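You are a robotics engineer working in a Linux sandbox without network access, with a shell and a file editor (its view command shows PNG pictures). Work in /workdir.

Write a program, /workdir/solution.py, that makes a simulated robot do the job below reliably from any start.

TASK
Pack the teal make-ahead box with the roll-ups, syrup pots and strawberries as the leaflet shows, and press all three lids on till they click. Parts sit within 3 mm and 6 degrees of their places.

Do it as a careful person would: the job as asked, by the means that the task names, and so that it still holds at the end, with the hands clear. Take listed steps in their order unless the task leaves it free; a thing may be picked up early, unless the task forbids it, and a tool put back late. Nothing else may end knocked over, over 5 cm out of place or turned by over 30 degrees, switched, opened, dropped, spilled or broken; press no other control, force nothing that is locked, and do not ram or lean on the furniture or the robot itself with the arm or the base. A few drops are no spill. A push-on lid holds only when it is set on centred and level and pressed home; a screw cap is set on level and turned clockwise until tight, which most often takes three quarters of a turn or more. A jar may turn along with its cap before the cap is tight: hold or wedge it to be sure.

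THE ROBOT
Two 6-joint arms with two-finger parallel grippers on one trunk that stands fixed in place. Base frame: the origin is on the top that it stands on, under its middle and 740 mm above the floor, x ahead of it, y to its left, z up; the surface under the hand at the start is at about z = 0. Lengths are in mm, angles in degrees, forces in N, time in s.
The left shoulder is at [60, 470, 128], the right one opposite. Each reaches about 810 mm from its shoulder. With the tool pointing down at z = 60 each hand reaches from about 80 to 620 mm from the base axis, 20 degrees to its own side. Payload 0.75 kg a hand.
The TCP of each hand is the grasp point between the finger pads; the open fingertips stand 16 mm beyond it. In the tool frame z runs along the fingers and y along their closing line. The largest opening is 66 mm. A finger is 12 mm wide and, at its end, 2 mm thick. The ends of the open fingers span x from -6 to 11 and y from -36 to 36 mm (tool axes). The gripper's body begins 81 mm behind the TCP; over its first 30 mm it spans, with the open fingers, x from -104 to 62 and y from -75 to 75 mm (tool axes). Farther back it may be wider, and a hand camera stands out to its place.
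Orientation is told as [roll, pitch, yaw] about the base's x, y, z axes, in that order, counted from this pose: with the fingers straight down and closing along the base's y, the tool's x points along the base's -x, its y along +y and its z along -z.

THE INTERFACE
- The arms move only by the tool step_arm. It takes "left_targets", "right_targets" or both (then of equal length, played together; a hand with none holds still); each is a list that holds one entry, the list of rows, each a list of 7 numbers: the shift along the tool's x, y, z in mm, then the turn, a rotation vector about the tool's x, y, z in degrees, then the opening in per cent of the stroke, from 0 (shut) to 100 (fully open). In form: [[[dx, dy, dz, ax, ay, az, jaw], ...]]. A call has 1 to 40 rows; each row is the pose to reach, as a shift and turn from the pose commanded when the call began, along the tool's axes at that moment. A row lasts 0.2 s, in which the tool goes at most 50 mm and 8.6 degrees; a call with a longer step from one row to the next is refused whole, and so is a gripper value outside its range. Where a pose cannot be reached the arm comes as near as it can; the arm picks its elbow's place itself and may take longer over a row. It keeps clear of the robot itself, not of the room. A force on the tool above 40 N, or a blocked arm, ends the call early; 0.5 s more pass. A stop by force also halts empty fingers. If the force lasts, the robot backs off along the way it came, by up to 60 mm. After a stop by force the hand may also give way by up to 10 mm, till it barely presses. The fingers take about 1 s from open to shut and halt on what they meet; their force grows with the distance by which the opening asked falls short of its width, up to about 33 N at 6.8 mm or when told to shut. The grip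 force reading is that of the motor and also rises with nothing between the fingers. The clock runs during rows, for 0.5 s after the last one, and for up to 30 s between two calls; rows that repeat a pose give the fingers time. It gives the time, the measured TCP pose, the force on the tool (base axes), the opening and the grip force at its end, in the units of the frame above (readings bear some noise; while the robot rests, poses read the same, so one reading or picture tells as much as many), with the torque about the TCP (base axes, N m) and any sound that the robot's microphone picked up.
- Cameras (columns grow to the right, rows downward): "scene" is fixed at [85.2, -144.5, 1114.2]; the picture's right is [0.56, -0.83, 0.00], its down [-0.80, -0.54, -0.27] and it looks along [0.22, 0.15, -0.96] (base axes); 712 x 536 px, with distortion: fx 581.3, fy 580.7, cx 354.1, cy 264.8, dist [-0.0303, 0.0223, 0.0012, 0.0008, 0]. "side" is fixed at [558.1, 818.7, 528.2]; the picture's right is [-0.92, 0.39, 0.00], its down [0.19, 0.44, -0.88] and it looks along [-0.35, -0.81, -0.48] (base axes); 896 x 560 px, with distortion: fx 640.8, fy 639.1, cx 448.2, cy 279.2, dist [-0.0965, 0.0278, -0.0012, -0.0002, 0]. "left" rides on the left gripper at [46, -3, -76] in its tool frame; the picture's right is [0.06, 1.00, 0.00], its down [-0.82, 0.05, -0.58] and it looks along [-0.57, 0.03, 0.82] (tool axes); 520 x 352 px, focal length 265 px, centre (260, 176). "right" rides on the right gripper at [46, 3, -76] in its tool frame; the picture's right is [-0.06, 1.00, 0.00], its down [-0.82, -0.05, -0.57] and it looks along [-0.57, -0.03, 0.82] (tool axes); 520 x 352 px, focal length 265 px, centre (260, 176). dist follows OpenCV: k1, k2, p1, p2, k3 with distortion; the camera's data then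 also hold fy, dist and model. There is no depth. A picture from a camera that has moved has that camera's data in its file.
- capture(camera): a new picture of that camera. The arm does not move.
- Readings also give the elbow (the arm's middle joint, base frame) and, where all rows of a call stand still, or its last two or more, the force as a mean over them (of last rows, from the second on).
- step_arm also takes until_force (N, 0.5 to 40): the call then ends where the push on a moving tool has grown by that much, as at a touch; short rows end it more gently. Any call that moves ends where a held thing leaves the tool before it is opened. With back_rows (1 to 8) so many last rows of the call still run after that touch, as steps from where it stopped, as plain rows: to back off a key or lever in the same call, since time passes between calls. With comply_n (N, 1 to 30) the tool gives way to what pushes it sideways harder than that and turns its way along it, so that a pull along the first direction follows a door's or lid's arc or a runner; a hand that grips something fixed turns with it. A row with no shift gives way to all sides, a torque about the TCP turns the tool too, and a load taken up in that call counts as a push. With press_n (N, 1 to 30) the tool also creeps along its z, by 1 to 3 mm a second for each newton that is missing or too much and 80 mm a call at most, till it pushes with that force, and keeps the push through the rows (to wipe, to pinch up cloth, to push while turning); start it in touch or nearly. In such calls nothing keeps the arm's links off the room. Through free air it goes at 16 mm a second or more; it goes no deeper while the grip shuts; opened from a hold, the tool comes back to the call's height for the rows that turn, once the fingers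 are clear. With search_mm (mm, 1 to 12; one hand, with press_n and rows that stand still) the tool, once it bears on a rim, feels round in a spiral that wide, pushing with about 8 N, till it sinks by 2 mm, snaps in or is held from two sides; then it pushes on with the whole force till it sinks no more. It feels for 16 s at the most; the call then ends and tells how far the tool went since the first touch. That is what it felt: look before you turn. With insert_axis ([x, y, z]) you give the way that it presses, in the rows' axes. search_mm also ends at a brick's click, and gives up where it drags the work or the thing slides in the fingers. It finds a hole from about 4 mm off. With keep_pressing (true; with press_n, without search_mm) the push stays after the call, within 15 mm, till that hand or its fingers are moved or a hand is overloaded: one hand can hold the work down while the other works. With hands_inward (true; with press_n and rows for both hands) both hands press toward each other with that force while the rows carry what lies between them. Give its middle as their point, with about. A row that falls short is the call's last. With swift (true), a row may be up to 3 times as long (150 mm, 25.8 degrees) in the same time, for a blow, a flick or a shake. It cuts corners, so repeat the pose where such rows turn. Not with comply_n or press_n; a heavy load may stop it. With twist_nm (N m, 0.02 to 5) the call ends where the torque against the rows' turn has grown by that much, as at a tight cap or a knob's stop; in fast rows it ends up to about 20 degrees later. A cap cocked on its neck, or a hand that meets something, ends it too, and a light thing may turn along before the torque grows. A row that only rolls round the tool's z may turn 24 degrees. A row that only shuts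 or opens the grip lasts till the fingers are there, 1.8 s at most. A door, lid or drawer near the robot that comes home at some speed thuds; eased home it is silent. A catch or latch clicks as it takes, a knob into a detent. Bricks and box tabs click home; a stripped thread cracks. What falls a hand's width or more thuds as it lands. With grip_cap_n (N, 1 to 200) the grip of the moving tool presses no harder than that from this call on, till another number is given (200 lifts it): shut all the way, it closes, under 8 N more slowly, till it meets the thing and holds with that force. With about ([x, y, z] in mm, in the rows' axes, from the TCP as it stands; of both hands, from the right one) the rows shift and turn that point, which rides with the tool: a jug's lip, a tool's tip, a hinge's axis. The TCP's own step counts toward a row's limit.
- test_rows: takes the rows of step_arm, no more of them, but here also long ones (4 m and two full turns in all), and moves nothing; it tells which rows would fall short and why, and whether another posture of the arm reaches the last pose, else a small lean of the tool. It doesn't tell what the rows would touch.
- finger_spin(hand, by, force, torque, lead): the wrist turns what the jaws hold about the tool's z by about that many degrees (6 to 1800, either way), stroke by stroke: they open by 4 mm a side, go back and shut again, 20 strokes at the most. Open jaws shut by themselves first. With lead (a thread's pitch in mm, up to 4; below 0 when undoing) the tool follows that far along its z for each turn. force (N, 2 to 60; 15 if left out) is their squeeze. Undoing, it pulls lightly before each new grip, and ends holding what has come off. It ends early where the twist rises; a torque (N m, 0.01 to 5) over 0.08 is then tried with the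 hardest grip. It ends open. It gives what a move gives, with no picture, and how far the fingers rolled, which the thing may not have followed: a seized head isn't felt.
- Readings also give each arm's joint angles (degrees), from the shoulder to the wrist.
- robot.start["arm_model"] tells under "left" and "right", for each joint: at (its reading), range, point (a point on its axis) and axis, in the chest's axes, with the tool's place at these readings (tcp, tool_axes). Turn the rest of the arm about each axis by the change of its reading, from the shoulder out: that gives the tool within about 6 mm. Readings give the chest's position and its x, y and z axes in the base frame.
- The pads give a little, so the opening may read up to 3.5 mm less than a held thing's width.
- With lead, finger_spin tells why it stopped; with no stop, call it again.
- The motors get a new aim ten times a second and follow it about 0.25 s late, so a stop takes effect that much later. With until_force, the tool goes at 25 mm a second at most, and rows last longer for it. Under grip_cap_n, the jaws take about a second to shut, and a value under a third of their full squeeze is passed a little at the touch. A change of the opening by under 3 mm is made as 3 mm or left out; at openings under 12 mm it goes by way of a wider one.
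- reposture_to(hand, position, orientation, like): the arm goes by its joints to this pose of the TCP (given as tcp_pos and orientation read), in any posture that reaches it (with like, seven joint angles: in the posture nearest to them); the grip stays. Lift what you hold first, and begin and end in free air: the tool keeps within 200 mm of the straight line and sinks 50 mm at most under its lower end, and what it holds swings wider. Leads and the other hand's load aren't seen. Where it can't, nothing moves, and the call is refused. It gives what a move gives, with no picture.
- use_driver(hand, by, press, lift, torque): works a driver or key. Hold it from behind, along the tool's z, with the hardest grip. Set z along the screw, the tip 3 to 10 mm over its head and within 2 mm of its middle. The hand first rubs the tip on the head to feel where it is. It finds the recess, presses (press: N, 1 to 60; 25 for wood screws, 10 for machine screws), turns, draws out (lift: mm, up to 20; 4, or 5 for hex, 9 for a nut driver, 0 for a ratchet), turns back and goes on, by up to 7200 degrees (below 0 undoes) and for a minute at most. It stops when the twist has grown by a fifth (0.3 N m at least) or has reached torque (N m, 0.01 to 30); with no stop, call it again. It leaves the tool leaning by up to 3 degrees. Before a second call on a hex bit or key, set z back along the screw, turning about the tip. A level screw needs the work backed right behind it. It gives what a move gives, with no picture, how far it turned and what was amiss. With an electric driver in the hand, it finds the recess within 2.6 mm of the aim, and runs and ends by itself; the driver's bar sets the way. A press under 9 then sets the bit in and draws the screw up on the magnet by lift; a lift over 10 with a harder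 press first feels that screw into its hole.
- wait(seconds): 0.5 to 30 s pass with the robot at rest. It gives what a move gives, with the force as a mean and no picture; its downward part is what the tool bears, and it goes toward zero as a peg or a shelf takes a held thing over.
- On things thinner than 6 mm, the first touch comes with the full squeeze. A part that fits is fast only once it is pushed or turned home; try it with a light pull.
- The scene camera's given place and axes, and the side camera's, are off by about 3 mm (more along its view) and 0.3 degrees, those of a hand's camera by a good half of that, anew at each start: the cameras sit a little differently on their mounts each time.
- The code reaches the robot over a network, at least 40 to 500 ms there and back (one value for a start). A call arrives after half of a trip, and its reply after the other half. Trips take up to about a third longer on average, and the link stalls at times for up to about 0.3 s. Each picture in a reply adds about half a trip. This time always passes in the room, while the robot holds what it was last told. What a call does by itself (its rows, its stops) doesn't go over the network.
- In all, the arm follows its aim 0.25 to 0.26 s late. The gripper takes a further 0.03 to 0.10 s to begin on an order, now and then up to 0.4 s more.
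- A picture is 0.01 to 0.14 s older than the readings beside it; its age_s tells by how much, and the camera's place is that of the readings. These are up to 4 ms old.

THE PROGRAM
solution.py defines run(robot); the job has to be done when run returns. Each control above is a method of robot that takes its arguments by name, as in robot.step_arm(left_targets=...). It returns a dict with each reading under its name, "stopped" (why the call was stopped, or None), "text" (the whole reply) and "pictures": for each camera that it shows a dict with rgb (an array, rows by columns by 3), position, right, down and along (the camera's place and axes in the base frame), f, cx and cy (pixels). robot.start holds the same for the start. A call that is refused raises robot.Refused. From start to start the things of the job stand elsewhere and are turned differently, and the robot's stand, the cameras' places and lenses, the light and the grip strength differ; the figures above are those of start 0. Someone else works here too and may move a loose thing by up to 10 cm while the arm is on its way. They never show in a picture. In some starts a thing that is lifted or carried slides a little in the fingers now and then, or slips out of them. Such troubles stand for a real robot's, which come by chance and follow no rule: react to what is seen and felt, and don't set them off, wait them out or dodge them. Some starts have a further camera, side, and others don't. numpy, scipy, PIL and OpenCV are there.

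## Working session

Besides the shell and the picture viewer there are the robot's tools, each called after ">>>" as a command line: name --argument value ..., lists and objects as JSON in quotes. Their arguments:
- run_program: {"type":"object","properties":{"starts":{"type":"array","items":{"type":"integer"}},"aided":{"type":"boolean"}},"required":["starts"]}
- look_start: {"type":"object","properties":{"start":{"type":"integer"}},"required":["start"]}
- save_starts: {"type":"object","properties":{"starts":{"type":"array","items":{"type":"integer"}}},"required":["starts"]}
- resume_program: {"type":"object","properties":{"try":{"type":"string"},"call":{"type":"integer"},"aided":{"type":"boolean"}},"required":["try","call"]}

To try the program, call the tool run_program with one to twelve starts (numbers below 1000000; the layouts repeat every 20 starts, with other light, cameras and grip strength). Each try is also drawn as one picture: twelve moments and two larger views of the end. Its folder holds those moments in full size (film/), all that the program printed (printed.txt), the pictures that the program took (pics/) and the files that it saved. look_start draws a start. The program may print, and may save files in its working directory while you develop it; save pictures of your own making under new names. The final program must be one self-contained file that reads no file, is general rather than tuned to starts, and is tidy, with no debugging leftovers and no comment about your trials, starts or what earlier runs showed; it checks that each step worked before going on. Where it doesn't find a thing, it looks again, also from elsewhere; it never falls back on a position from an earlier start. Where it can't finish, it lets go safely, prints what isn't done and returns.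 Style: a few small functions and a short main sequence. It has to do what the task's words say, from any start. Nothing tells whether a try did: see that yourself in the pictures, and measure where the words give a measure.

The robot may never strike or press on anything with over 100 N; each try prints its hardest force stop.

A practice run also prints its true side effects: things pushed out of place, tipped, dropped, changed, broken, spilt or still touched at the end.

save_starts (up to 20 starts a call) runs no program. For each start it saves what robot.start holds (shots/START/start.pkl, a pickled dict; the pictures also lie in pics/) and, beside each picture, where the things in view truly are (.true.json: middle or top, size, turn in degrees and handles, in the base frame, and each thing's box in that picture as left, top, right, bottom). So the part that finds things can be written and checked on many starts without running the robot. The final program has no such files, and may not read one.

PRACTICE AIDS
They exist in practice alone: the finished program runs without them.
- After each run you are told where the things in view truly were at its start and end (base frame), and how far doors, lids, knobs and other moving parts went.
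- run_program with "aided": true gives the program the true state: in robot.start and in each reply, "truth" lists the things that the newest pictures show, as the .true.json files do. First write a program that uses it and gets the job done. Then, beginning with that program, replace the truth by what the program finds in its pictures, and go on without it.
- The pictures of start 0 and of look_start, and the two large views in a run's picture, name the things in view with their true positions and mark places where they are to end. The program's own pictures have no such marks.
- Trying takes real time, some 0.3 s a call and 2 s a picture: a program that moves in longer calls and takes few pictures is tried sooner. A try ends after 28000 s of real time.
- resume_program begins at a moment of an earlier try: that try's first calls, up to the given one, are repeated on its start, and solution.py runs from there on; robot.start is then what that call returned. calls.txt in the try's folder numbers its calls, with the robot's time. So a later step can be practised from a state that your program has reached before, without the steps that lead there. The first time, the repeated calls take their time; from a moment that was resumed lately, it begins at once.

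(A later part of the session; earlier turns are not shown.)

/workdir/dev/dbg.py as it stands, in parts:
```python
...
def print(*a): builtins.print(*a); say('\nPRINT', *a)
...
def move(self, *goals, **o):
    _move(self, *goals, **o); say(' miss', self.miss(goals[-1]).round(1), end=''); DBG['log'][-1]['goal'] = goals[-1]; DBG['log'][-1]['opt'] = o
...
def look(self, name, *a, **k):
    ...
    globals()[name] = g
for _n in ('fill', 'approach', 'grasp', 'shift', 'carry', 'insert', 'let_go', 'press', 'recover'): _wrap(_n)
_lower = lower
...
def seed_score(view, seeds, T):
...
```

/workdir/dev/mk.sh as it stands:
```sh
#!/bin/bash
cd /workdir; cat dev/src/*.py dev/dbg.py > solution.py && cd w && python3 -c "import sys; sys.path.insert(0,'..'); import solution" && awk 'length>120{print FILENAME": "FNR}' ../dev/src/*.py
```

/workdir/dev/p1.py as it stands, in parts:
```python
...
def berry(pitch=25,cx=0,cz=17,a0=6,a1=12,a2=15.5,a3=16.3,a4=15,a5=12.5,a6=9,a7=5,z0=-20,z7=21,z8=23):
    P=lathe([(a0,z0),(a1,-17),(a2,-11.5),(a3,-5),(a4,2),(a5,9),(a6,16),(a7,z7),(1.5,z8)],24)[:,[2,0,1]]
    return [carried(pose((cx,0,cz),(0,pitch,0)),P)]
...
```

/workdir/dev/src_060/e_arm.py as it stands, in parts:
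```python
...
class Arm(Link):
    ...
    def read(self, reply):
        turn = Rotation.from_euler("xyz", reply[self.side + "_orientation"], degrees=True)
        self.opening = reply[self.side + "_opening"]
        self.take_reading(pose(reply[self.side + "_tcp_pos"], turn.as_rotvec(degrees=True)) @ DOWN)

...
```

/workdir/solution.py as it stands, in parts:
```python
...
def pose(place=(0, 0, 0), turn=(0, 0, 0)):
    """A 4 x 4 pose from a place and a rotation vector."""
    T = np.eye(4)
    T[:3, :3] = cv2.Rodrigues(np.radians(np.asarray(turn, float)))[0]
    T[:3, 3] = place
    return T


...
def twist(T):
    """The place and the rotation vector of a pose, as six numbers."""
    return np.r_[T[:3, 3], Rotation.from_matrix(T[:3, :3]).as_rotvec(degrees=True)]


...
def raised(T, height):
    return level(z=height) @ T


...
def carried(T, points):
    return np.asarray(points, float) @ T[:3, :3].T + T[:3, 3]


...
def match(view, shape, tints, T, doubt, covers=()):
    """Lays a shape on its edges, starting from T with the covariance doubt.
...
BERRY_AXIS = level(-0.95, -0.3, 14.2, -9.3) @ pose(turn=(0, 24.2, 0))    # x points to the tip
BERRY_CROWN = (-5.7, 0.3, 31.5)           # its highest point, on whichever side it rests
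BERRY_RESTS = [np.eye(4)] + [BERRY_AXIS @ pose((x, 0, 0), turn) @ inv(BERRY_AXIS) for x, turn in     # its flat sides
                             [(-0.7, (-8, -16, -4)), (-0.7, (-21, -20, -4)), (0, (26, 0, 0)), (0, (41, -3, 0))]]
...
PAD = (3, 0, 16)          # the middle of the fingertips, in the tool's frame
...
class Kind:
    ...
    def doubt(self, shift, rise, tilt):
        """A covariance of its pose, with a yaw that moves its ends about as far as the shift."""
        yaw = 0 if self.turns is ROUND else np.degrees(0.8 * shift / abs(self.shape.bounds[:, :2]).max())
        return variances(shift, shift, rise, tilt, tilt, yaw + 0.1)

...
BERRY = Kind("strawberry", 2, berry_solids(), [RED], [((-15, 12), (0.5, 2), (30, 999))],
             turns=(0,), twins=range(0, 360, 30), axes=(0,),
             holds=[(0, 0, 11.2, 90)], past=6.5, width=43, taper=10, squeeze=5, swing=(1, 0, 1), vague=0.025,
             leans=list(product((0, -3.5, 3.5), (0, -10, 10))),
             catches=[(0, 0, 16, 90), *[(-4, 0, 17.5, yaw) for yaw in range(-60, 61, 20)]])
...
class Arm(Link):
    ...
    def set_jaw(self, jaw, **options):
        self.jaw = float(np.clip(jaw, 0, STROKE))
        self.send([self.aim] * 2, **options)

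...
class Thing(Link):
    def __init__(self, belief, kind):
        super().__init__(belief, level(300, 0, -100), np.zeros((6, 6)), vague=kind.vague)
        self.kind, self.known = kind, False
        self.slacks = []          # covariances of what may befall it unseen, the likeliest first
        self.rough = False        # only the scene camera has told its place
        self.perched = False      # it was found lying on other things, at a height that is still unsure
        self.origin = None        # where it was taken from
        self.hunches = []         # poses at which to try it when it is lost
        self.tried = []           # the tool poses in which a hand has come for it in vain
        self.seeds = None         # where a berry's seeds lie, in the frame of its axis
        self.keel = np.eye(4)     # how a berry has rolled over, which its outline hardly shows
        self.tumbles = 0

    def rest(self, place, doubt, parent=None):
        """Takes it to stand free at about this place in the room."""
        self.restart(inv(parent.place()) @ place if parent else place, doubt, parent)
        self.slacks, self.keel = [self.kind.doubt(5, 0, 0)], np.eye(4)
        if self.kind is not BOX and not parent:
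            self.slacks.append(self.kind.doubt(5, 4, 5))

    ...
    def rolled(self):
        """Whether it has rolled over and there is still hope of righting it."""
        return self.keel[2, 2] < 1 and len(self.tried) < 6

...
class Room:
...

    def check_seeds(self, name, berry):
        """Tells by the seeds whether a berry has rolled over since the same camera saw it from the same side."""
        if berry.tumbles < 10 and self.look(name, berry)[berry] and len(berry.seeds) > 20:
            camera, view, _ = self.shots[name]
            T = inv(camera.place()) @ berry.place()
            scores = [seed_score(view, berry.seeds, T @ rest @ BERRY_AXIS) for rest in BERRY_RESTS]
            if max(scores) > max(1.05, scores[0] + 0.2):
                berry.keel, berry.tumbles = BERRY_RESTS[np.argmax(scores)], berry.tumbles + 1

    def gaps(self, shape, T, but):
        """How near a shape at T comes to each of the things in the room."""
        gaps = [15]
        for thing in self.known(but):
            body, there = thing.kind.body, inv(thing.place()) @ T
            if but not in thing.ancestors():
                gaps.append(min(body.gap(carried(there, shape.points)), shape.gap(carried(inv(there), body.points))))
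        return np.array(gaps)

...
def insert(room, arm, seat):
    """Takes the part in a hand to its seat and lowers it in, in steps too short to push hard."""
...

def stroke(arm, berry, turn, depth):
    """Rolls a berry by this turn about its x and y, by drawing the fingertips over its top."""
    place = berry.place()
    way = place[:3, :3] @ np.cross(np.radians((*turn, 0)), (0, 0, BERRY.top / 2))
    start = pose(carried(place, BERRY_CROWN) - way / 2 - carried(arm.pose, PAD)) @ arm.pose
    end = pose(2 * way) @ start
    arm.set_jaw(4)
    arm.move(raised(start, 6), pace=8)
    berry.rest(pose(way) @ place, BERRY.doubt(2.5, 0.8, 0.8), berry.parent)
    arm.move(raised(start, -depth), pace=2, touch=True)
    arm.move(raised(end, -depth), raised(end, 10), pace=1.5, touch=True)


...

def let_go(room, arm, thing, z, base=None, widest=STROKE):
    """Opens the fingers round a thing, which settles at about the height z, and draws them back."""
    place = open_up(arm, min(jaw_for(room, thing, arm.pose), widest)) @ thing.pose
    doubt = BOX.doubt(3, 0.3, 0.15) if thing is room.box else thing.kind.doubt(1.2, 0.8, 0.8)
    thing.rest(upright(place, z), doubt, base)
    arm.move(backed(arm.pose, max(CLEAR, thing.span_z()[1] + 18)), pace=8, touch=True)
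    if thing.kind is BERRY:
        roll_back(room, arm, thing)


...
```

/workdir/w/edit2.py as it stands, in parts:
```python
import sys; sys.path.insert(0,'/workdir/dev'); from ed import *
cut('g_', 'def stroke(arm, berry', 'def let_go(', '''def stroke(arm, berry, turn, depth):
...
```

```bash
cd /workdir && for p in "219:tilt 29 says 29 -> (-1.6 10.9 2) tilt 29 says 0" "220:-> (2.0 9.1 7) tilt 29 says 0" "221:-> (0.0 8.1 13)" "13:(2.0 -4.9 -3) tilt 27"; do r=${p%%:*}; grep -F -B13 -- "${p#*:}" runs/064_start$r/trace.txt | head -14 | cut -c1-230; echo; done; ls runs/064_start220/pics | wc -l
```

```text
  #367 t=805 r (238.0 -50.5 96.4 | -90.7 tilt 12.0) o5.3 F[1.4, 4.0, -0.7] g0.1    miss [-0.8  1.1  0.6]
  #368 t=807 r (237.8 -52.0 95.7 | -90.8 tilt 11.8) o44.4 F[1.3, 2.2, -0.1] g0.1   
LOOK 114 #369 right 0.4s: box ERR(4.8 -1.1 -0.4|0.6); roll-up ERR(3.1 0.2 0.8|0.5); roll-up ?? <0.47/0.47/0>; strawberry ERR(4.1 -1.0 0.0|1.6); long divider ERR(4.5 -1.9 -0.2|0.6); short divider ERR(4.9 -2.2 -0.1|0.6); syrup pot N
SEEDS 69 [0.48 0.94 1.19 0.3  0.93] says 29 true 29
RES provoke right True [-27. -19.] 2.5 (2.6 2.0 0) tilt 0 says 0 -> (-1.6 10.9 2) tilt 29 says 29
  #370 t=812 r (237.9 -52.1 96.4 | -90.8 tilt 12.0) o3.9 F[0.8, 1.7, -0.5] g0.2   
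  #371 t=815 r (232.7 -26.4 58.3 | -90.6 tilt 11.8) o3.9 F[-1.2, -3.2, -0.1] g0.1    miss [-0.1 -0.2  0.2]
  #372 t=817 r (233.3 -25.0 52.4 | -90.6 tilt 12.3) o3.9 F[-0.1, 0.1, 2.4] g0.0    miss [0.5 1.2 1.8]
  #373 t=822 r (245.9 -40.7 61.0 | -90.9 tilt 11.9) o3.9 F[-0.4, 0.5, -2.1] g0.1    miss [-0.1 -0.2 -1.2]
  #374 t=824 r (239.5 -51.8 96.0 | -91.2 tilt 12.3) o3.9 F[1.6, 2.8, -0.1] g0.0    miss [ 0.7 -0.3  0.2]
  #375 t=826 r (239.4 -52.0 96.1 | -91.2 tilt 12.3) o43.9 F[2.0, 3.2, 0.1] g0.0   
LOOK 115 #376 right 0.4s: box ERR(4.8 -1.1 -0.4|0.6); roll-up ERR(3.2 0.2 0.8|0.5); roll-up NO <0.33/0.33/0>; strawberry ERR(4.1 -1.0 0.0|1.6); long divider ERR(4.5 -1.9 -0.2|0.5); short divider ERR(4.9 -2.2 -0.1|0.6); syrup pot ?
SEEDS 69 [0.54 0.18 0.17 0.35 0.79] says 39 true 29
RES back right True [28. 19.] 1.5 (-1.6 10.9 2) tilt 29 says 29 -> (-1.6 10.9 2) tilt 29 says 0

  #341 t=635 r (138.3 -16.4 61.8 | -89.8 tilt 12.6) o3.7 F[-0.2, -0.3, -1.4] g0.0    miss [ 0.2  0.6 -0.3]
  #342 t=637 r (150.0 -40.5 97.6 | -89.8 tilt 12.0) o3.7 F[0.6, 3.0, -0.9] g0.0    miss [0.2 0.  0.2]
  #343 t=639 r (149.9 -41.9 97.2 | -89.8 tilt 11.8) o43.9 F[0.3, 1.2, -0.5] g0.1   
LOOK 105 #344 right 0.4s: box ERR(9.5 -0.5 -0.2|-0.1); strawberry ERR(9.3 -2.1 0.2|-0.5); long divider ERR(9.2 -0.2 -0.0|-0.2); short divider ERR(8.7 -0.9 0.2|-0.1); syrup pot ?? <0.37/0.40/0>; syrup pot ERR(10.9 -0.2 0.4|0.0); st
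SEEDS 59 [0.63 1.12 1.36 0.48 1.07] says 29 true 29
RES provoke right True [-27. -19.] 2.5 (3.0 4.1 1) tilt 0 says 0 -> (0.0 10.1 1) tilt 29 says 29
  #345 t=643 r (150.0 -42.7 97.1 | -89.9 tilt 11.7) o3.1 F[0.6, 2.2, -0.9] g0.1   
  #346 t=645 r (142.2 -18.7 58.5 | -90.0 tilt 11.7) o3.1 F[-1.8, -2.5, -0.1] g0.1    miss [ 0.7 -0.3  0.4]
  #347 t=647 r (142.2 -18.1 51.3 | -89.7 tilt 11.7) o2.7 F[0.7, -0.8, 4.0] g0.1    miss [0.7 0.3 1.8]
  #348 t=652 r (153.8 -34.1 62.3 | -89.7 tilt 11.9) o3.1 F[0.2, -0.8, -2.2] g0.1    miss [-0.3 -0.8  0.1]
  #349 t=654 r (149.9 -40.2 98.3 | -89.9 tilt 12.0) o3.1 F[-0.5, 0.7, -1.5] g0.2    miss [0.2 0.3 0.9]
  #350 t=656 r (149.7 -39.4 99.7 | -89.9 tilt 12.0) o43.5 F[0.0, 0.6, -1.2] g0.0   
LOOK 106 #351 right 0.4s: box ERR(9.5 -0.5 -0.2|-0.1); strawberry ERR(9.3 -2.1 0.2|-0.5); long divider ERR(9.2 -0.2 -0.0|-0.2); short divider ERR(8.7 -0.9 0.2|-0.1); syrup pot ?? <0.36/0.39/0>; syrup pot ?? <0.48/0.48/0>; strawber
RES back right True [28. 19.] 2.5 (0.0 10.1 1) tilt 29 says 29 -> (2.0 9.1 7) tilt 29 says 0

  #282 t=506 r (239.4 -33.5 44.8 | -90.3 tilt 3.9) o44.1 F[0.5, 0.3, -1.3] g0.1    miss [-0.1 -0.3 -0.9]
  #283 t=508 r (236.4 -35.5 95.9 | -90.3 tilt 3.6) o44.1 F[0.6, 0.4, -2.3] g0.1    miss [-0.2  0.  -0.2]
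LOOK 95 #284 right 0.3s: strawberry <0.34/0.34/4 0.82/0.82/2> d[-0.7  6.1  0.  -0.  -0.1  7.3] ERR(0.3 -3.0 -0.3|2.0)
SEEDS 68 [0.38 0.87 1.4  0.52 0.93] says 29 true 29
RES release right True (-2.0 9.1 5) tilt 29 says 29
  #285 t=512 r (235.7 -34.8 99.2 | -90.3 tilt 3.7) o4.2 F[1.2, 1.4, -0.6] g0.1   
  #286 t=514 r (231.7 -23.2 56.9 | -90.3 tilt 3.6) o4.2 F[0.3, 0.0, 1.5] g0.1    miss [ 1.2 -0.8 -0.7]
  #287 t=516 r (231.1 -22.4 51.6 | -90.2 tilt 3.8) o4.2 F[-0.1, 0.3, 2.4] g0.1    miss [0.6 0.  1.5]
  #288 t=520 r (244.2 -36.2 62.2 | -90.3 tilt 3.5) o4.2 F[0.5, 1.2, -1.6] g0.0    miss [0.7 0.7 0.6]
  #289 t=522 r (237.2 -35.4 96.1 | -90.6 tilt 3.3) o4.2 F[0.9, 0.5, -1.3] g0.0    miss [0.7 0.2 0.2]
  #290 t=524 r (236.7 -34.4 97.1 | -90.6 tilt 3.4) o44.1 F[-0.2, 0.6, -0.9] g0.1   
LOOK 96 #291 right 0.3s: strawberry <0.75/0.75/8 0.74/0.74/2> d[-2.4  6.4  0.1 -0.2 -0.2  3.3] ERR(1.6 -3.2 -0.1|-2.7)
SEEDS 68 [0.46 1.11 1.56 0.51 0.81] says 29 true 29
RES back right True [28. 19.] 1.5 (-2.0 9.1 5) tilt 29 says 29 -> (0.0 8.1 13) tilt 29 says 29

  #437 t=792 r (146.6 -38.0 96.1 | -91.1 tilt 2.5) o4.9 F[-0.1, 0.7, -1.5] g0.0    miss [-0.1  0.4 -0.1]
  #438 t=794 r (146.4 -38.3 97.3 | -91.2 tilt 2.4) o43.7 F[0.8, 1.0, -1.4] g0.1   
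LOOK 125 #439 right 0.2s: strawberry ERR(-1.0 -4.5 0.2|0.7); long divider ERR(-0.9 -3.6 -0.0|-0.3); short divider ERR(-1.1 -4.4 0.3|-0.2); strawberry <0.95/0.95/1 0.94/0.94/1> d[-0.8  0.1  0.1  0.   0.  -1.9] ERR(-0.9 -3.9 0.6|0.7
SEEDS 63 [1.8  0.4  0.72 1.11 0.74] says 0 true 0
RES back right True [15. 17.] 2.5 (-3.0 5.1 0) tilt 18 says 18 -> (3.0 0.1 0) tilt 0 says 0
  #440 t=798 r (146.1 -37.2 99.7 | -90.9 tilt 2.7) o3.2 F[0.0, 1.5, -0.7] g0.0   
  #441 t=800 r (146.1 -31.7 59.2 | -91.2 tilt 2.5) o3.2 F[-0.7, 0.0, 0.2] g0.0    miss [ 0.4 -0.3  0.8]
  #442 t=802 r (145.5 -30.7 51.9 | -91.2 tilt 2.5) o3.2 F[-0.7, 0.5, 2.5] g0.1    miss [-0.2  0.7  1. ]
  #443 t=806 r (143.1 -46.3 62.3 | -91.0 tilt 2.4) o3.2 F[0.7, 0.3, -1.6] g0.1    miss [-0.3  0.6 -0.1]
  #444 t=808 r (146.1 -38.1 96.6 | -90.7 tilt 2.8) o3.2 F[0.8, 1.2, -1.5] g0.0    miss [-0.6  0.3  0.3]
  #445 t=810 r (146.2 -37.9 97.7 | -90.7 tilt 2.9) o43.7 F[-0.3, 0.1, -2.2] g0.1   
LOOK 126 #446 right 0.3s: strawberry ERR(-1.1 -4.5 0.3|0.6); long divider ERR(-0.9 -3.6 -0.0|-0.3); short divider ERR(-1.1 -4.4 0.3|-0.2); syrup pot NO <0.18/0.18/0>; strawberry <0.93/0.93/6 0.95/0.95/2> d[ 0.4  4.4  0.2 -0.1 -0.1
SEEDS 63 [0.76 0.66 0.81 1.04 0.79] says 25 true 27
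RES provoke right True [27. -4.] 1.5 (3.0 0.1 0) tilt 0 says 0 -> (2.0 -4.9 -3) tilt 27 says 0

250
```

```bash
cd /workdir && grep -E "^LOOK (114|115) " runs/064_start219/trace.txt | grep -o "strawberry <.*" ; grep -E "^LOOK (105|106) " runs/064_start220/trace.txt | grep -oE "strawberry( NO| \?\?)? <.*"; ls runs/064_start220/pics | grep png | sed -n '100,112p'; python3 - <<'EOF'
import glob, cv2, numpy as np
def strip(run, ns):
    P = sorted(glob.glob(f'runs/{run}/pics/*.png'))
    return P
P = strip('064_start220', 0); print(len(P), P[:8])
EOF
```

```text
strawberry <0.70/0.70/2 0.72/0.72/1> d[ 1.9 -0.5  0.1  0.  -0.1  5.6] ERR(4.9 -3.0 0.1|6.6)
strawberry <0.33/0.33/2 0.66/0.66/3> d[-5.1  8.3  0.1 -0.1 -0.2  5.4] ERR(5.3 -2.7 0.2|12.0)
strawberry <0.67/0.67/3 0.66/0.66/1> d[ 3.6 -1.5 -0.   0.  -0.2  2.7] ERR(10.6 -1.7 0.0|4.3)
strawberry ?? <0.47/0.47/2 0.61/0.61/2>
335_right.png
343_right.png
346_right.png
348_right.png
349_left.png
352_right.png
357_right.png
358_left.png
365_right.png
372_right.png
380_right.png
387_right.png
395_right.png
125 ['runs/064_start220/pics/000_left.png', 'runs/064_start220/pics/000_right.png', 'runs/064_start220/pics/000_scene.png', 'runs/064_start220/pics/000_side.png', 'runs/064_start220/pics/003_left.png', 'runs/064_start220/pics/007_right.png', 'runs/064_start220/pics/008_scene.png', 'runs/064_start220/pics/011_left.png']
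```

```bash
cd /workdir && python3 - <<'EOF'
import glob, cv2, numpy as np
def pics(run, lo, hi):
    return [p for p in sorted(glob.glob(f'runs/{run}/pics/*_right.png')) if lo <= int(p.split('/')[-1][:3]) <= hi]
P = pics('064_start220', 330, 352)[-3:] 
P = pics('064_start220', 335, 352)
Q = pics('064_start219', 360, 378)
print(P, Q)
ims = [cv2.imread(p) for p in (P[-3:] + Q[-3:])]
ims = [cv2.resize(i[90:300, 140:380], None, fx=2, fy=2, interpolation=cv2.INTER_CUBIC) for i in ims]
cv2.imwrite('w/s.png', np.vstack([np.hstack(ims[:3]), np.hstack(ims[3:])]))
EOF
```

```text
['runs/064_start220/pics/335_right.png', 'runs/064_start220/pics/343_right.png', 'runs/064_start220/pics/346_right.png', 'runs/064_start220/pics/348_right.png', 'runs/064_start220/pics/352_right.png'] ['runs/064_start219/pics/361_right.png']Traceback (most recent call last):
  File "<stdin>", line 10, in <module>
    return _nx.concatenate(arrs, 0, dtype=dtype, casting=casting)
           ~~~~~~~~~~~~~~~^^^^^^^^^^^^^^^^^^^^^^^^^^^^^^^^^^^^^^^
ValueError: all the input array dimensions except for the concatenation axis must match exactly, but along dimension 1, the array at index 0 has size 1440 and the array at index 1 has size 480
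```

View /workdir/w/s.png

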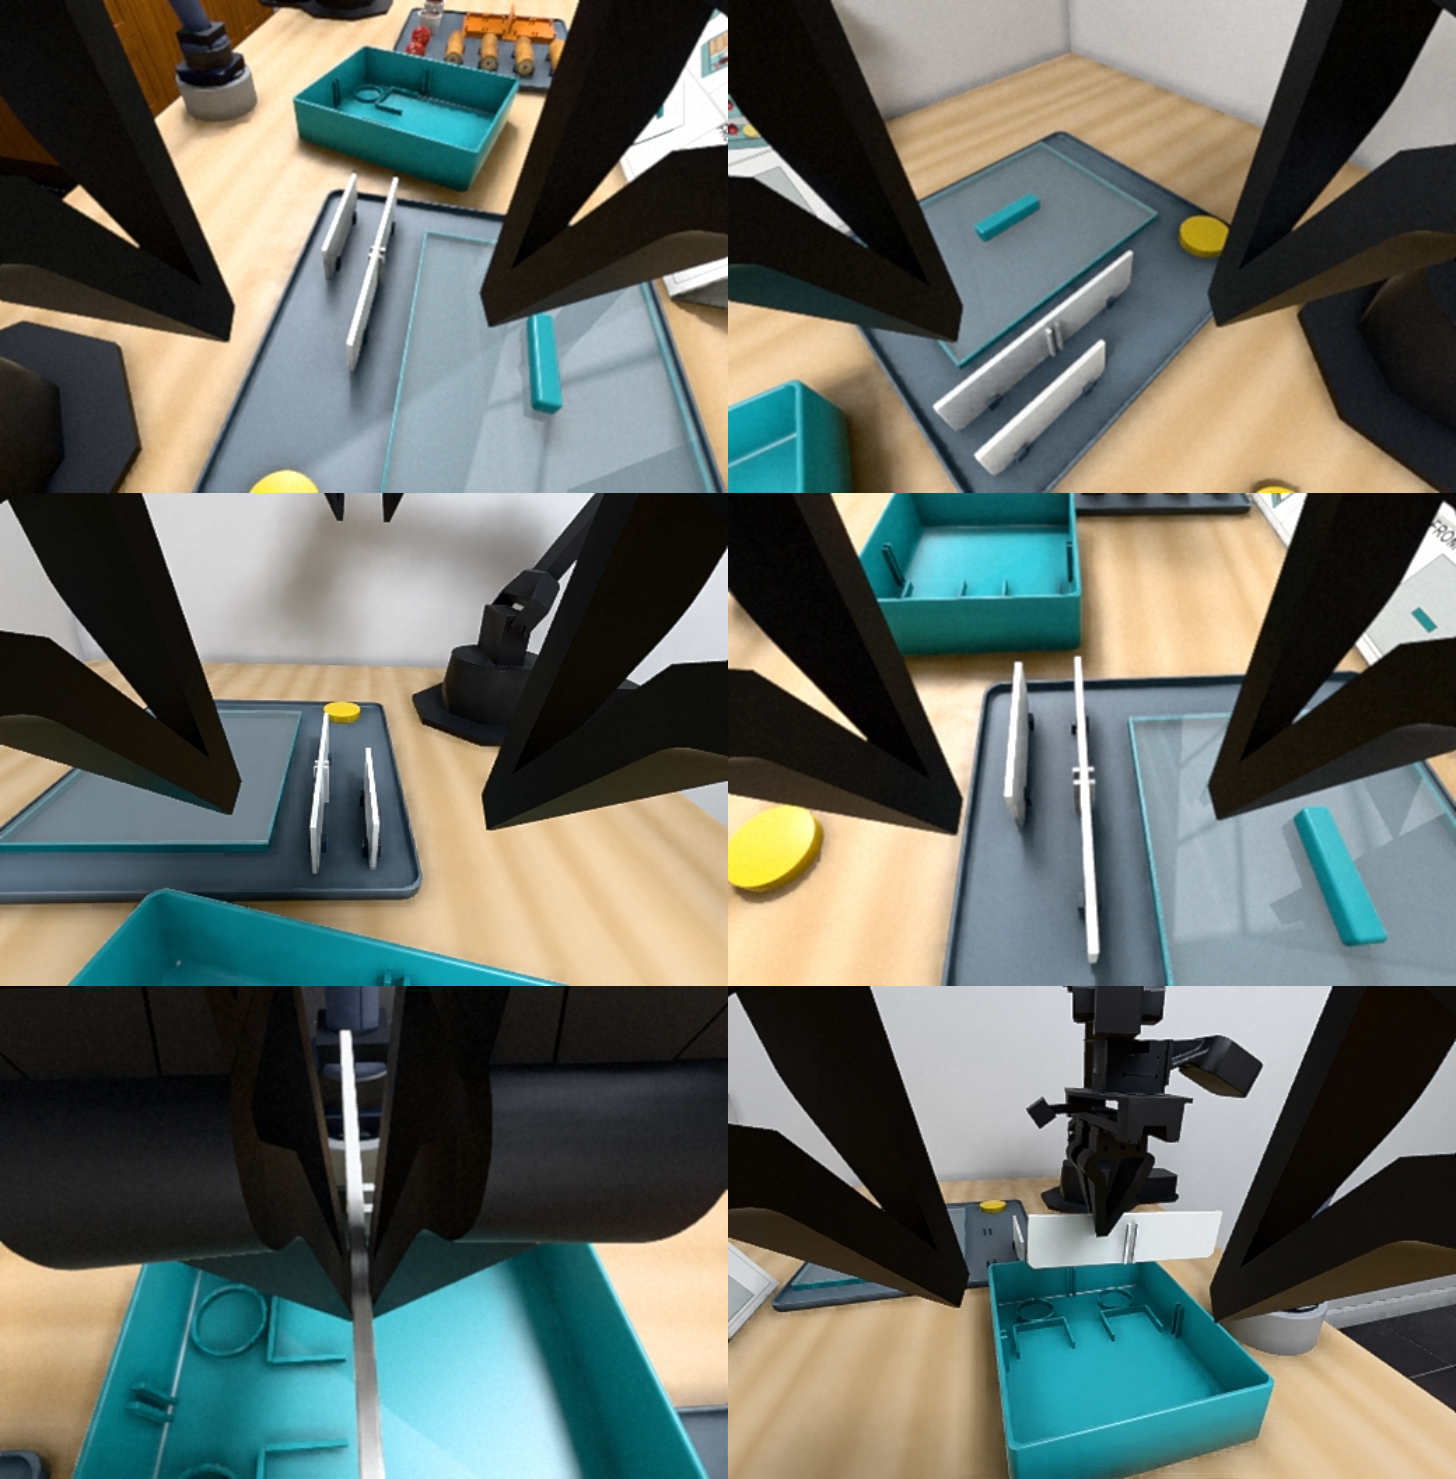

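```bash
cd /workdir && python3 - <<'EOF'
import glob, cv2, numpy as np, re
def pic(run, n):
    P = [p for p in sorted(glob.glob(f'runs/{run}/pics/*.png')) if '/000_' not in p]
    tot = int(re.findall(r'^LOOK (\d+)', open(f'runs/{run}/trace.txt').read(), re.M)[-1])
    p = P[n - 1 + len(P) - tot]; print(p, len(P), tot); return cv2.imread(p)
ims = [pic('064_start220', n) for n in (104, 105, 106)] + [pic('064_start219', n) for n in (113, 114, 115)]
ims = [cv2.resize(i[90:300, 140:380], None, fx=2, fy=2, interpolation=cv2.INTER_CUBIC) for i in ims]
cv2.imwrite('w/s.png', np.vstack([np.hstack(ims[:3]), np.hstack(ims[3:])]))
EOF
```

```text
runs/064_start220/pics/380_right.png 121 119
runs/064_start220/pics/387_right.png 121 119
runs/064_start220/pics/395_right.png 121 119
runs/064_start219/pics/409_right.png 142 140
runs/064_start219/pics/417_right.png 142 140
runs/064_start219/pics/424_right.png 142 140
```

View /workdir/w/s.png

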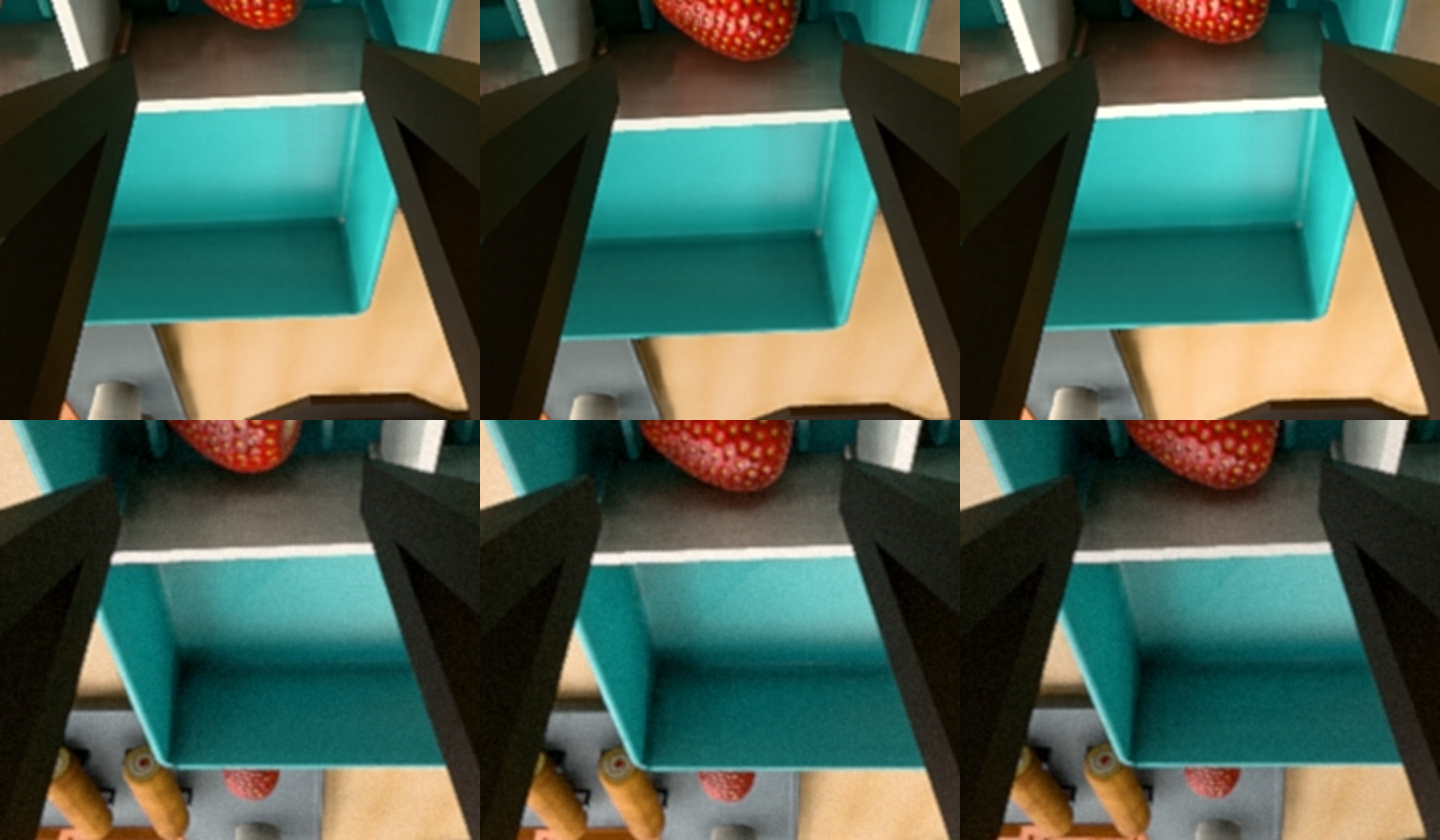

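```bash
cd /workdir && python3 - <<'EOF'
import re, glob, numpy as np
R = []
for f in sorted(glob.glob('runs/0[56]*/trace.txt')):
    if int(f[5:8]) < 54: continue
    for m in re.finditer(r'^SEEDS (\d+) \[(.*?)\] says (\d+) true (\S+)', open(f).read(), re.M):
        z = np.array(m.group(2).split(), float)
        if len(z) == 5: R.append((f[5:17], int(m.group(1)), z, float(m.group(4))))
up = [r for r in R if 0 <= r[3] < 7]; ro = [r for r in R if r[3] >= 7]
print(len(up), len(ro))
print('upright s0 percentiles', np.percentile([r[2][0] for r in up], [0, 1, 2, 5, 10, 50]).round(2))
for r in sorted(up, key=lambda r: r[2][0] - r[2][1:].max())[:12]: print('up', r)
for r in sorted(ro, key=lambda r: r[2].max())[:16]: print('ro', r)
for r in sorted(ro, key=lambda r: r[2][1:].max() - r[2][0])[:8]: print('ro2', r)
EOF
```

```text
229 108
upright s0 percentiles [0.93 1.15 1.2  1.31 1.4  1.78]
up ('060_start186', 70, array([0.93, 0.35, 0.42, 0.89, 0.72]), 0.0)
up ('063_start3/t', 61, array([1.4 , 0.32, 0.37, 1.14, 0.75]), 0.0)
up ('060_start185', 76, array([1.22, 0.2 , 0.21, 0.95, 0.56]), 0.0)
up ('063_start3/t', 58, array([1.54, 0.42, 0.38, 1.26, 0.9 ]), 0.0)
up ('063_start9/t', 74, array([1.18, 0.43, 0.44, 0.86, 0.55]), 0.0)
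up ('063_start6/t', 83, array([1.16, 0.2 , 0.25, 0.83, 0.44]), 0.0)
up ('060_start185', 74, array([1.28, 0.25, 0.34, 0.95, 0.55]), 0.0)
up ('060_start185', 79, array([1.33, 0.28, 0.27, 1.  , 0.6 ]), 0.0)
up ('063_start3/t', 56, array([1.33, 0.26, 0.23, 0.99, 0.71]), 0.0)
up ('060_start186', 66, array([1.33, 0.33, 0.4 , 0.98, 0.73]), 0.0)
up ('063_start3/t', 62, array([1.48, 0.52, 0.55, 1.13, 0.87]), 0.0)
up ('063_start9/t', 68, array([1.49, 0.28, 0.36, 1.14, 0.62]), 0.0)
ro ('060_start186', 68, array([0.18, 0.23, 0.31, 0.2 , 0.36]), 29.0)
ro ('064_start219', 69, array([0.54, 0.18, 0.17, 0.35, 0.79]), 29.0)
ro ('063_start6/t', 76, array([0.3 , 0.77, 0.8 , 0.57, 0.71]), 29.0)
ro ('063_start6/t', 84, array([0.36, 0.62, 0.85, 0.55, 0.8 ]), 29.0)
ro ('060_start186', 66, array([0.93, 0.17, 0.09, 0.52, 0.55]), 29.0)
ro ('060_start186', 68, array([0.95, 0.5 , 0.16, 0.93, 0.39]), 18.0)
ro ('063_start6/t', 71, array([0.25, 0.75, 0.98, 0.48, 0.89]), 29.0)
ro ('064_start13/', 63, array([0.76, 0.66, 0.81, 1.04, 0.79]), 27.0)
ro ('064_start221', 68, array([0.48, 0.75, 1.04, 0.37, 0.58]), 39.0)
ro ('060_start186', 59, array([0.8 , 1.05, 0.92, 0.47, 0.56]), 29.0)
ro ('063_start9/t', 75, array([1.09, 0.3 , 0.58, 0.86, 0.65]), 39.0)
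ro ('064_start220', 59, array([0.93, 0.65, 0.96, 0.76, 1.11]), 39.0)
ro ('060_start186', 67, array([1.12, 0.59, 0.78, 0.95, 0.28]), 22.0)
ro ('063_start6/t', 82, array([0.57, 1.14, 0.68, 0.48, 0.63]), 18.0)
ro ('064_start221', 66, array([0.65, 0.73, 1.14, 0.69, 0.64]), 35.0)
ro ('062_start202', 83, array([0.29, 1.15, 0.75, 0.38, 0.56]), 18.0)
ro2 ('060_start186', 70, array([1.45, 0.33, 0.41, 0.56, 0.29]), 29.0)
ro2 ('063_start0/t', 65, array([1.98, 0.42, 0.59, 1.11, 1.14]), 115.0)
ro2 ('060_start186', 58, array([1.74, 0.72, 0.43, 0.91, 0.43]), 29.0)
ro2 ('060_start186', 66, array([1.58, 0.38, 0.3 , 0.82, 0.6 ]), 29.0)
ro2 ('063_start16/', 58, array([1.97, 0.55, 0.61, 1.25, 0.67]), 18.0)
ro2 ('063_start9/t', 62, array([1.53, 0.4 , 0.65, 0.81, 0.49]), 115.0)
ro2 ('063_start16/', 67, array([1.47, 0.57, 0.76, 0.74, 0.68]), 39.0)
ro2 ('060_start186', 63, array([1.5 , 0.35, 0.13, 0.9 , 0.46]), 29.0)
```

```bash
cd /workdir && cat > w/edit3.py <<'EOF'
import sys; sys.path.insert(0,'/workdir/dev'); from ed import *
cut('g_', 'def stroke(arm, berry', 'def let_go(', '''def stroke(arm, berry, depth):
    """Draws the fingertips over the top of a berry so that it rolls back; gives the way that it should have gone."""
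    place, turn = berry.place(), np.radians((4, 3, 0) - twist(berry.keel)[3:])
    way = place[:3, :3] @ np.cross(turn, (0, 0, BERRY.top / 2))
    start = pose(carried(place, BERRY_CROWN) - way / 2 - carried(arm.pose, PAD)) @ arm.pose
    end = pose(2 * way) @ start
    arm.set_jaw(4)
    arm.move(raised(start, 6), pace=8)
    arm.move(raised(start, -depth), pace=2, touch=True)
    arm.move(raised(end, -depth), raised(end, 10), pace=1.5, touch=True)
    return way


def roll_back(room, arm, berry):
    """Looks whether a berry has rolled over as it was let go, and strokes it back, more firmly each time."""
    lookout, jaw = arm.pose, arm.jaw
    room.check_seeds(arm.side, berry, 0.8)
    for depth in (2.5, 3.5, 4.5):
        if not berry.rolled():
            return
        place, keel, way = berry.place(), berry.keel, stroke(arm, berry, depth)
        arm.move(lookout, pace=8)
        arm.set_jaw(jaw)
        for guess in (pose(way) @ place, place):
            berry.rest(guess, BERRY.doubt(2.5, 0.8, 0.8), berry.parent)
            berry.keel = keel
            if room.check_seeds(arm.side, berry, 1.1):
                break
    berry.tumbles += berry.rolled()


''')
sub('g_', '''    if thing.kind is BERRY:
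        roll_back(room, arm, thing)''', '''    if thing.kind is BERRY and thing.tumbles < 3:
        roll_back(room, arm, thing)''')
cut('f_', '    def check_seeds(', '    def gaps(', '''    def check_seeds(self, name, berry, least):
        """Learns how a berry has rolled since the same camera saw it from the same side, if its seeds fit this well."""
        if not self.look(name, berry)[berry] or len(berry.seeds) <= 20:
            return False
        camera, view, _ = self.shots[name]
        T = inv(camera.place()) @ berry.place()
        scores = [seed_score(view, berry.seeds, T @ rest @ BERRY_AXIS) for rest in BERRY_RESTS]
        scores[0] += 0.2
        if max(scores) > least:
            berry.keel = BERRY_RESTS[np.argmax(scores)]
        return max(scores) > least

''')
sub('f_', "        self.tumbles = 0\n", "        self.tumbles = 0          # how often it would not be rolled back\n")
EOF
python3 w/edit3.py && sed -i "s/'let_go', 'press', 'recover'/'let_go', 'press', 'recover', 'stroke'/" dev/dbg.py && dev/mk.sh && python3 - <<'EOF'
import re, glob, collections
C = collections.Counter(); n = 0
for f in sorted(glob.glob('/workdir/runs/0[3456]*/trace.txt')):
    t = open(f).read()
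    if 'box is packed' not in t and 'Not done' not in t: continue
    if int(f[14:17]) < 40: continue
    n += 1; cur = None; step = None
    for l in t.split('\n'):
        m = re.match(r'-- (\w+) (.*)', l)
        if m:
            if m.group(1) == 'fill': cur = m.group(2)
            if m.group(1) != 'recover': step = m.group(1)
        if l.startswith('PRINT Setback') and ('left the tool' in l or 'between the fingers' in l):
            C[cur] += 1
            if cur in ('strawberry', 'syrup pot'): print(f[14:26], cur, step, l[15:80], '|', t.strip().split('\n')[-1][:60])
print(n, C)
EOF
cat >> solution.py <<'EOF'
_leaflet = leaflet
def leaflet():
    S = _leaflet()
    for s in S:
        if s.kind is BERRY: s.cant = 0
    return S
_shift = shift
def shift(room, arm, seat, grip):
    if seat.kind is BERRY: seat.cant = 11
    return _shift(room, arm, seat, grip)
EOF
```

```text
043_start96/ syrup pot grasp stopped in row 6 (left hand): the held thing left the tool; the c | PRINT The box is packed and its three lids have clicked.
045_start120 strawberry carry stopped in row 16 (left hand): the held thing left the tool; the  | PRINT Not done: strawberry, strawberry, box lid
045_start120 strawberry grasp stopped in row 4 (left hand): the held thing left the tool; the c | PRINT Not done: strawberry, strawberry, box lid
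045_start120 strawberry grasp the strawberry is not between the fingers | PRINT Not done: strawberry, strawberry, box lid
047_start0/t syrup pot grasp stopped in row 6 (left hand): the held thing left the tool; the c | PRINT The box is packed and its three lids have clicked.
047_start0/t strawberry grasp the strawberry is not between the fingers | PRINT The box is packed and its three lids have clicked.
047_start0/t strawberry grasp stopped in row 6 (left hand): the held thing left the tool; the c | PRINT The box is packed and its three lids have clicked.
047_start1/t strawberry grasp stopped in row 4 (right hand): the held thing left the tool; the  | PRINT The box is packed and its three lids have clicked.
047_start1/t strawberry grasp stopped in row 6 (left hand): the held thing left the tool; the c | PRINT The box is packed and its three lids have clicked.
047_start1/t strawberry grasp stopped in row 5 (left hand): the held thing left the tool; the c | PRINT The box is packed and its three lids have clicked.
047_start1/t strawberry grasp the strawberry is not between the fingers | PRINT The box is packed and its three lids have clicked.
047_start1/t strawberry grasp stopped in row 4 (left hand): the held thing left the tool; the c | PRINT The box is packed and its three lids have clicked.
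047_start2/t strawberry grasp stopped in row 4 (left hand): the held thing left the tool; the c | PRINT The box is packed and its three lids have clicked.
047_start2/t strawberry grasp stopped in row 4 (left hand): the held thing left the tool; the c | PRINT The box is packed and its three lids have clicked.
047_start2/t strawberry grasp stopped in row 4 (left hand): the held thing left the tool; the c | PRINT The box is packed and its three lids have clicked.
047_start3/t strawberry grasp stopped in row 4 (right hand): the held thing left the tool; the  | PRINT The box is packed and its three lids have clicked.
047_start3/t strawberry grasp stopped in row 4 (right hand): the held thing left the tool; the  | PRINT The box is packed and its three lids have clicked.
047_start3/t strawberry grasp stopped in row 5 (left hand): the held thing left the tool; the c | PRINT The box is packed and its three lids have clicked.
047_start3/t strawberry grasp stopped in row 5 (left hand): the held thing left the tool; the c | PRINT The box is packed and its three lids have clicked.
047_start4/t strawberry grasp the strawberry is not between the fingers | PRINT The box is packed and its three lids have clicked.
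047_start4/t strawberry grasp stopped in row 4 (right hand): the held thing left the tool; the  | PRINT The box is packed and its three lids have clicked.
047_start4/t strawberry grasp stopped in row 4 (right hand): the held thing left the tool; the  | PRINT The box is packed and its three lids have clicked.
047_start4/t strawberry grasp the strawberry is not between the fingers | PRINT The box is packed and its three lids have clicked.
047_start4/t strawberry grasp stopped in row 4 (right hand): the held thing left the tool; the  | PRINT The box is packed and its three lids have clicked.
047_start5/t strawberry carry stopped in row 5 (right hand): the held thing left the tool; the  | PRINT The box is packed and its three lids have clicked.
047_start5/t strawberry grasp stopped in row 3 (right hand): the held thing left the tool; the  | PRINT The box is packed and its three lids have clicked.
047_start5/t strawberry grasp stopped in row 4 (right hand): the held thing left the tool; the  | PRINT The box is packed and its three lids have clicked.
047_start5/t strawberry grasp stopped in row 4 (left hand): the held thing left the tool; the c | PRINT The box is packed and its three lids have clicked.
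047_start5/t strawberry grasp the strawberry is not between the fingers | PRINT The box is packed and its three lids have clicked.
047_start5/t strawberry grasp the strawberry is not between the fingers | PRINT The box is packed and its three lids have clicked.
047_start5/t strawberry grasp the strawberry is not between the fingers | PRINT The box is packed and its three lids have clicked.
047_start5/t strawberry grasp stopped in row 4 (left hand): the held thing left the tool; the c | PRINT The box is packed and its three lids have clicked.
047_start5/t strawberry grasp the strawberry is not between the fingers | PRINT The box is packed and its three lids have clicked.
047_start5/t strawberry grasp stopped in row 4 (left hand): the held thing left the tool; the c | PRINT The box is packed and its three lids have clicked.
047_start5/t strawberry grasp stopped in row 34 (left hand): the held thing left the tool; the  | PRINT The box is packed and its three lids have clicked.
047_start5/t strawberry grasp the strawberry is not between the fingers | PRINT The box is packed and its three lids have clicked.
047_start5/t strawberry grasp stopped in row 4 (left hand): the held thing left the tool; the c | PRINT The box is packed and its three lids have clicked.
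047_start6/t strawberry grasp stopped in row 4 (right hand): the held thing left the tool; the  | PRINT The box is packed and its three lids have clicked.
047_start6/t strawberry grasp stopped in row 4 (right hand): the held thing left the tool; the  | PRINT The box is packed and its three lids have clicked.
047_start7/t strawberry grasp stopped in row 4 (left hand): the held thing left the tool; the c | PRINT The box is packed and its three lids have clicked.
047_start8/t strawberry grasp stopped in row 4 (right hand): the held thing left the tool; the  | PRINT The box is packed and its three lids have clicked.
047_start8/t strawberry grasp stopped in row 4 (right hand): the held thing left the tool; the  | PRINT The box is packed and its three lids have clicked.
047_start8/t strawberry grasp stopped in row 4 (right hand): the held thing left the tool; the  | PRINT The box is packed and its three lids have clicked.
047_start9/t strawberry grasp the strawberry is not between the fingers | PRINT The box is packed and its three lids have clicked.
047_start9/t strawberry grasp stopped in row 4 (left hand): the held thing left the tool; the c | PRINT The box is packed and its three lids have clicked.
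047_start9/t strawberry grasp the strawberry is not between the fingers | PRINT The box is packed and its three lids have clicked.
047_start9/t strawberry grasp stopped in row 4 (left hand): the held thing left the tool; the c | PRINT The box is packed and its three lids have clicked.
047_start9/t strawberry grasp stopped in row 6 (left hand): the held thing left the tool; the c | PRINT The box is packed and its three lids have clicked.
049_start129 strawberry carry stopped in row 29 (left hand): the held thing left the tool; the  | PRINT The box is packed and its three lids have clicked.
050_start127 syrup pot carry stopped in row 9 (left hand): the held thing left the tool; the c | PRINT Not done: syrup pot, syrup pot, pot lid, pot lid, stra
050_start133 syrup pot grasp stopped in row 6 (left hand): the held thing left the tool; the c | PRINT The box is packed and its three lids have clicked.
058_start174 syrup pot grasp stopped in row 6 (left hand): the held thing left the tool; the c | PRINT The box is packed and its three lids have clicked.
122 Counter({'strawberry': 47, 'roll-up': 6, 'pot lid': 5, 'syrup pot': 5, 'long divider': 4, 'box': 4, 'rack': 3, 'box lid': 1})
```

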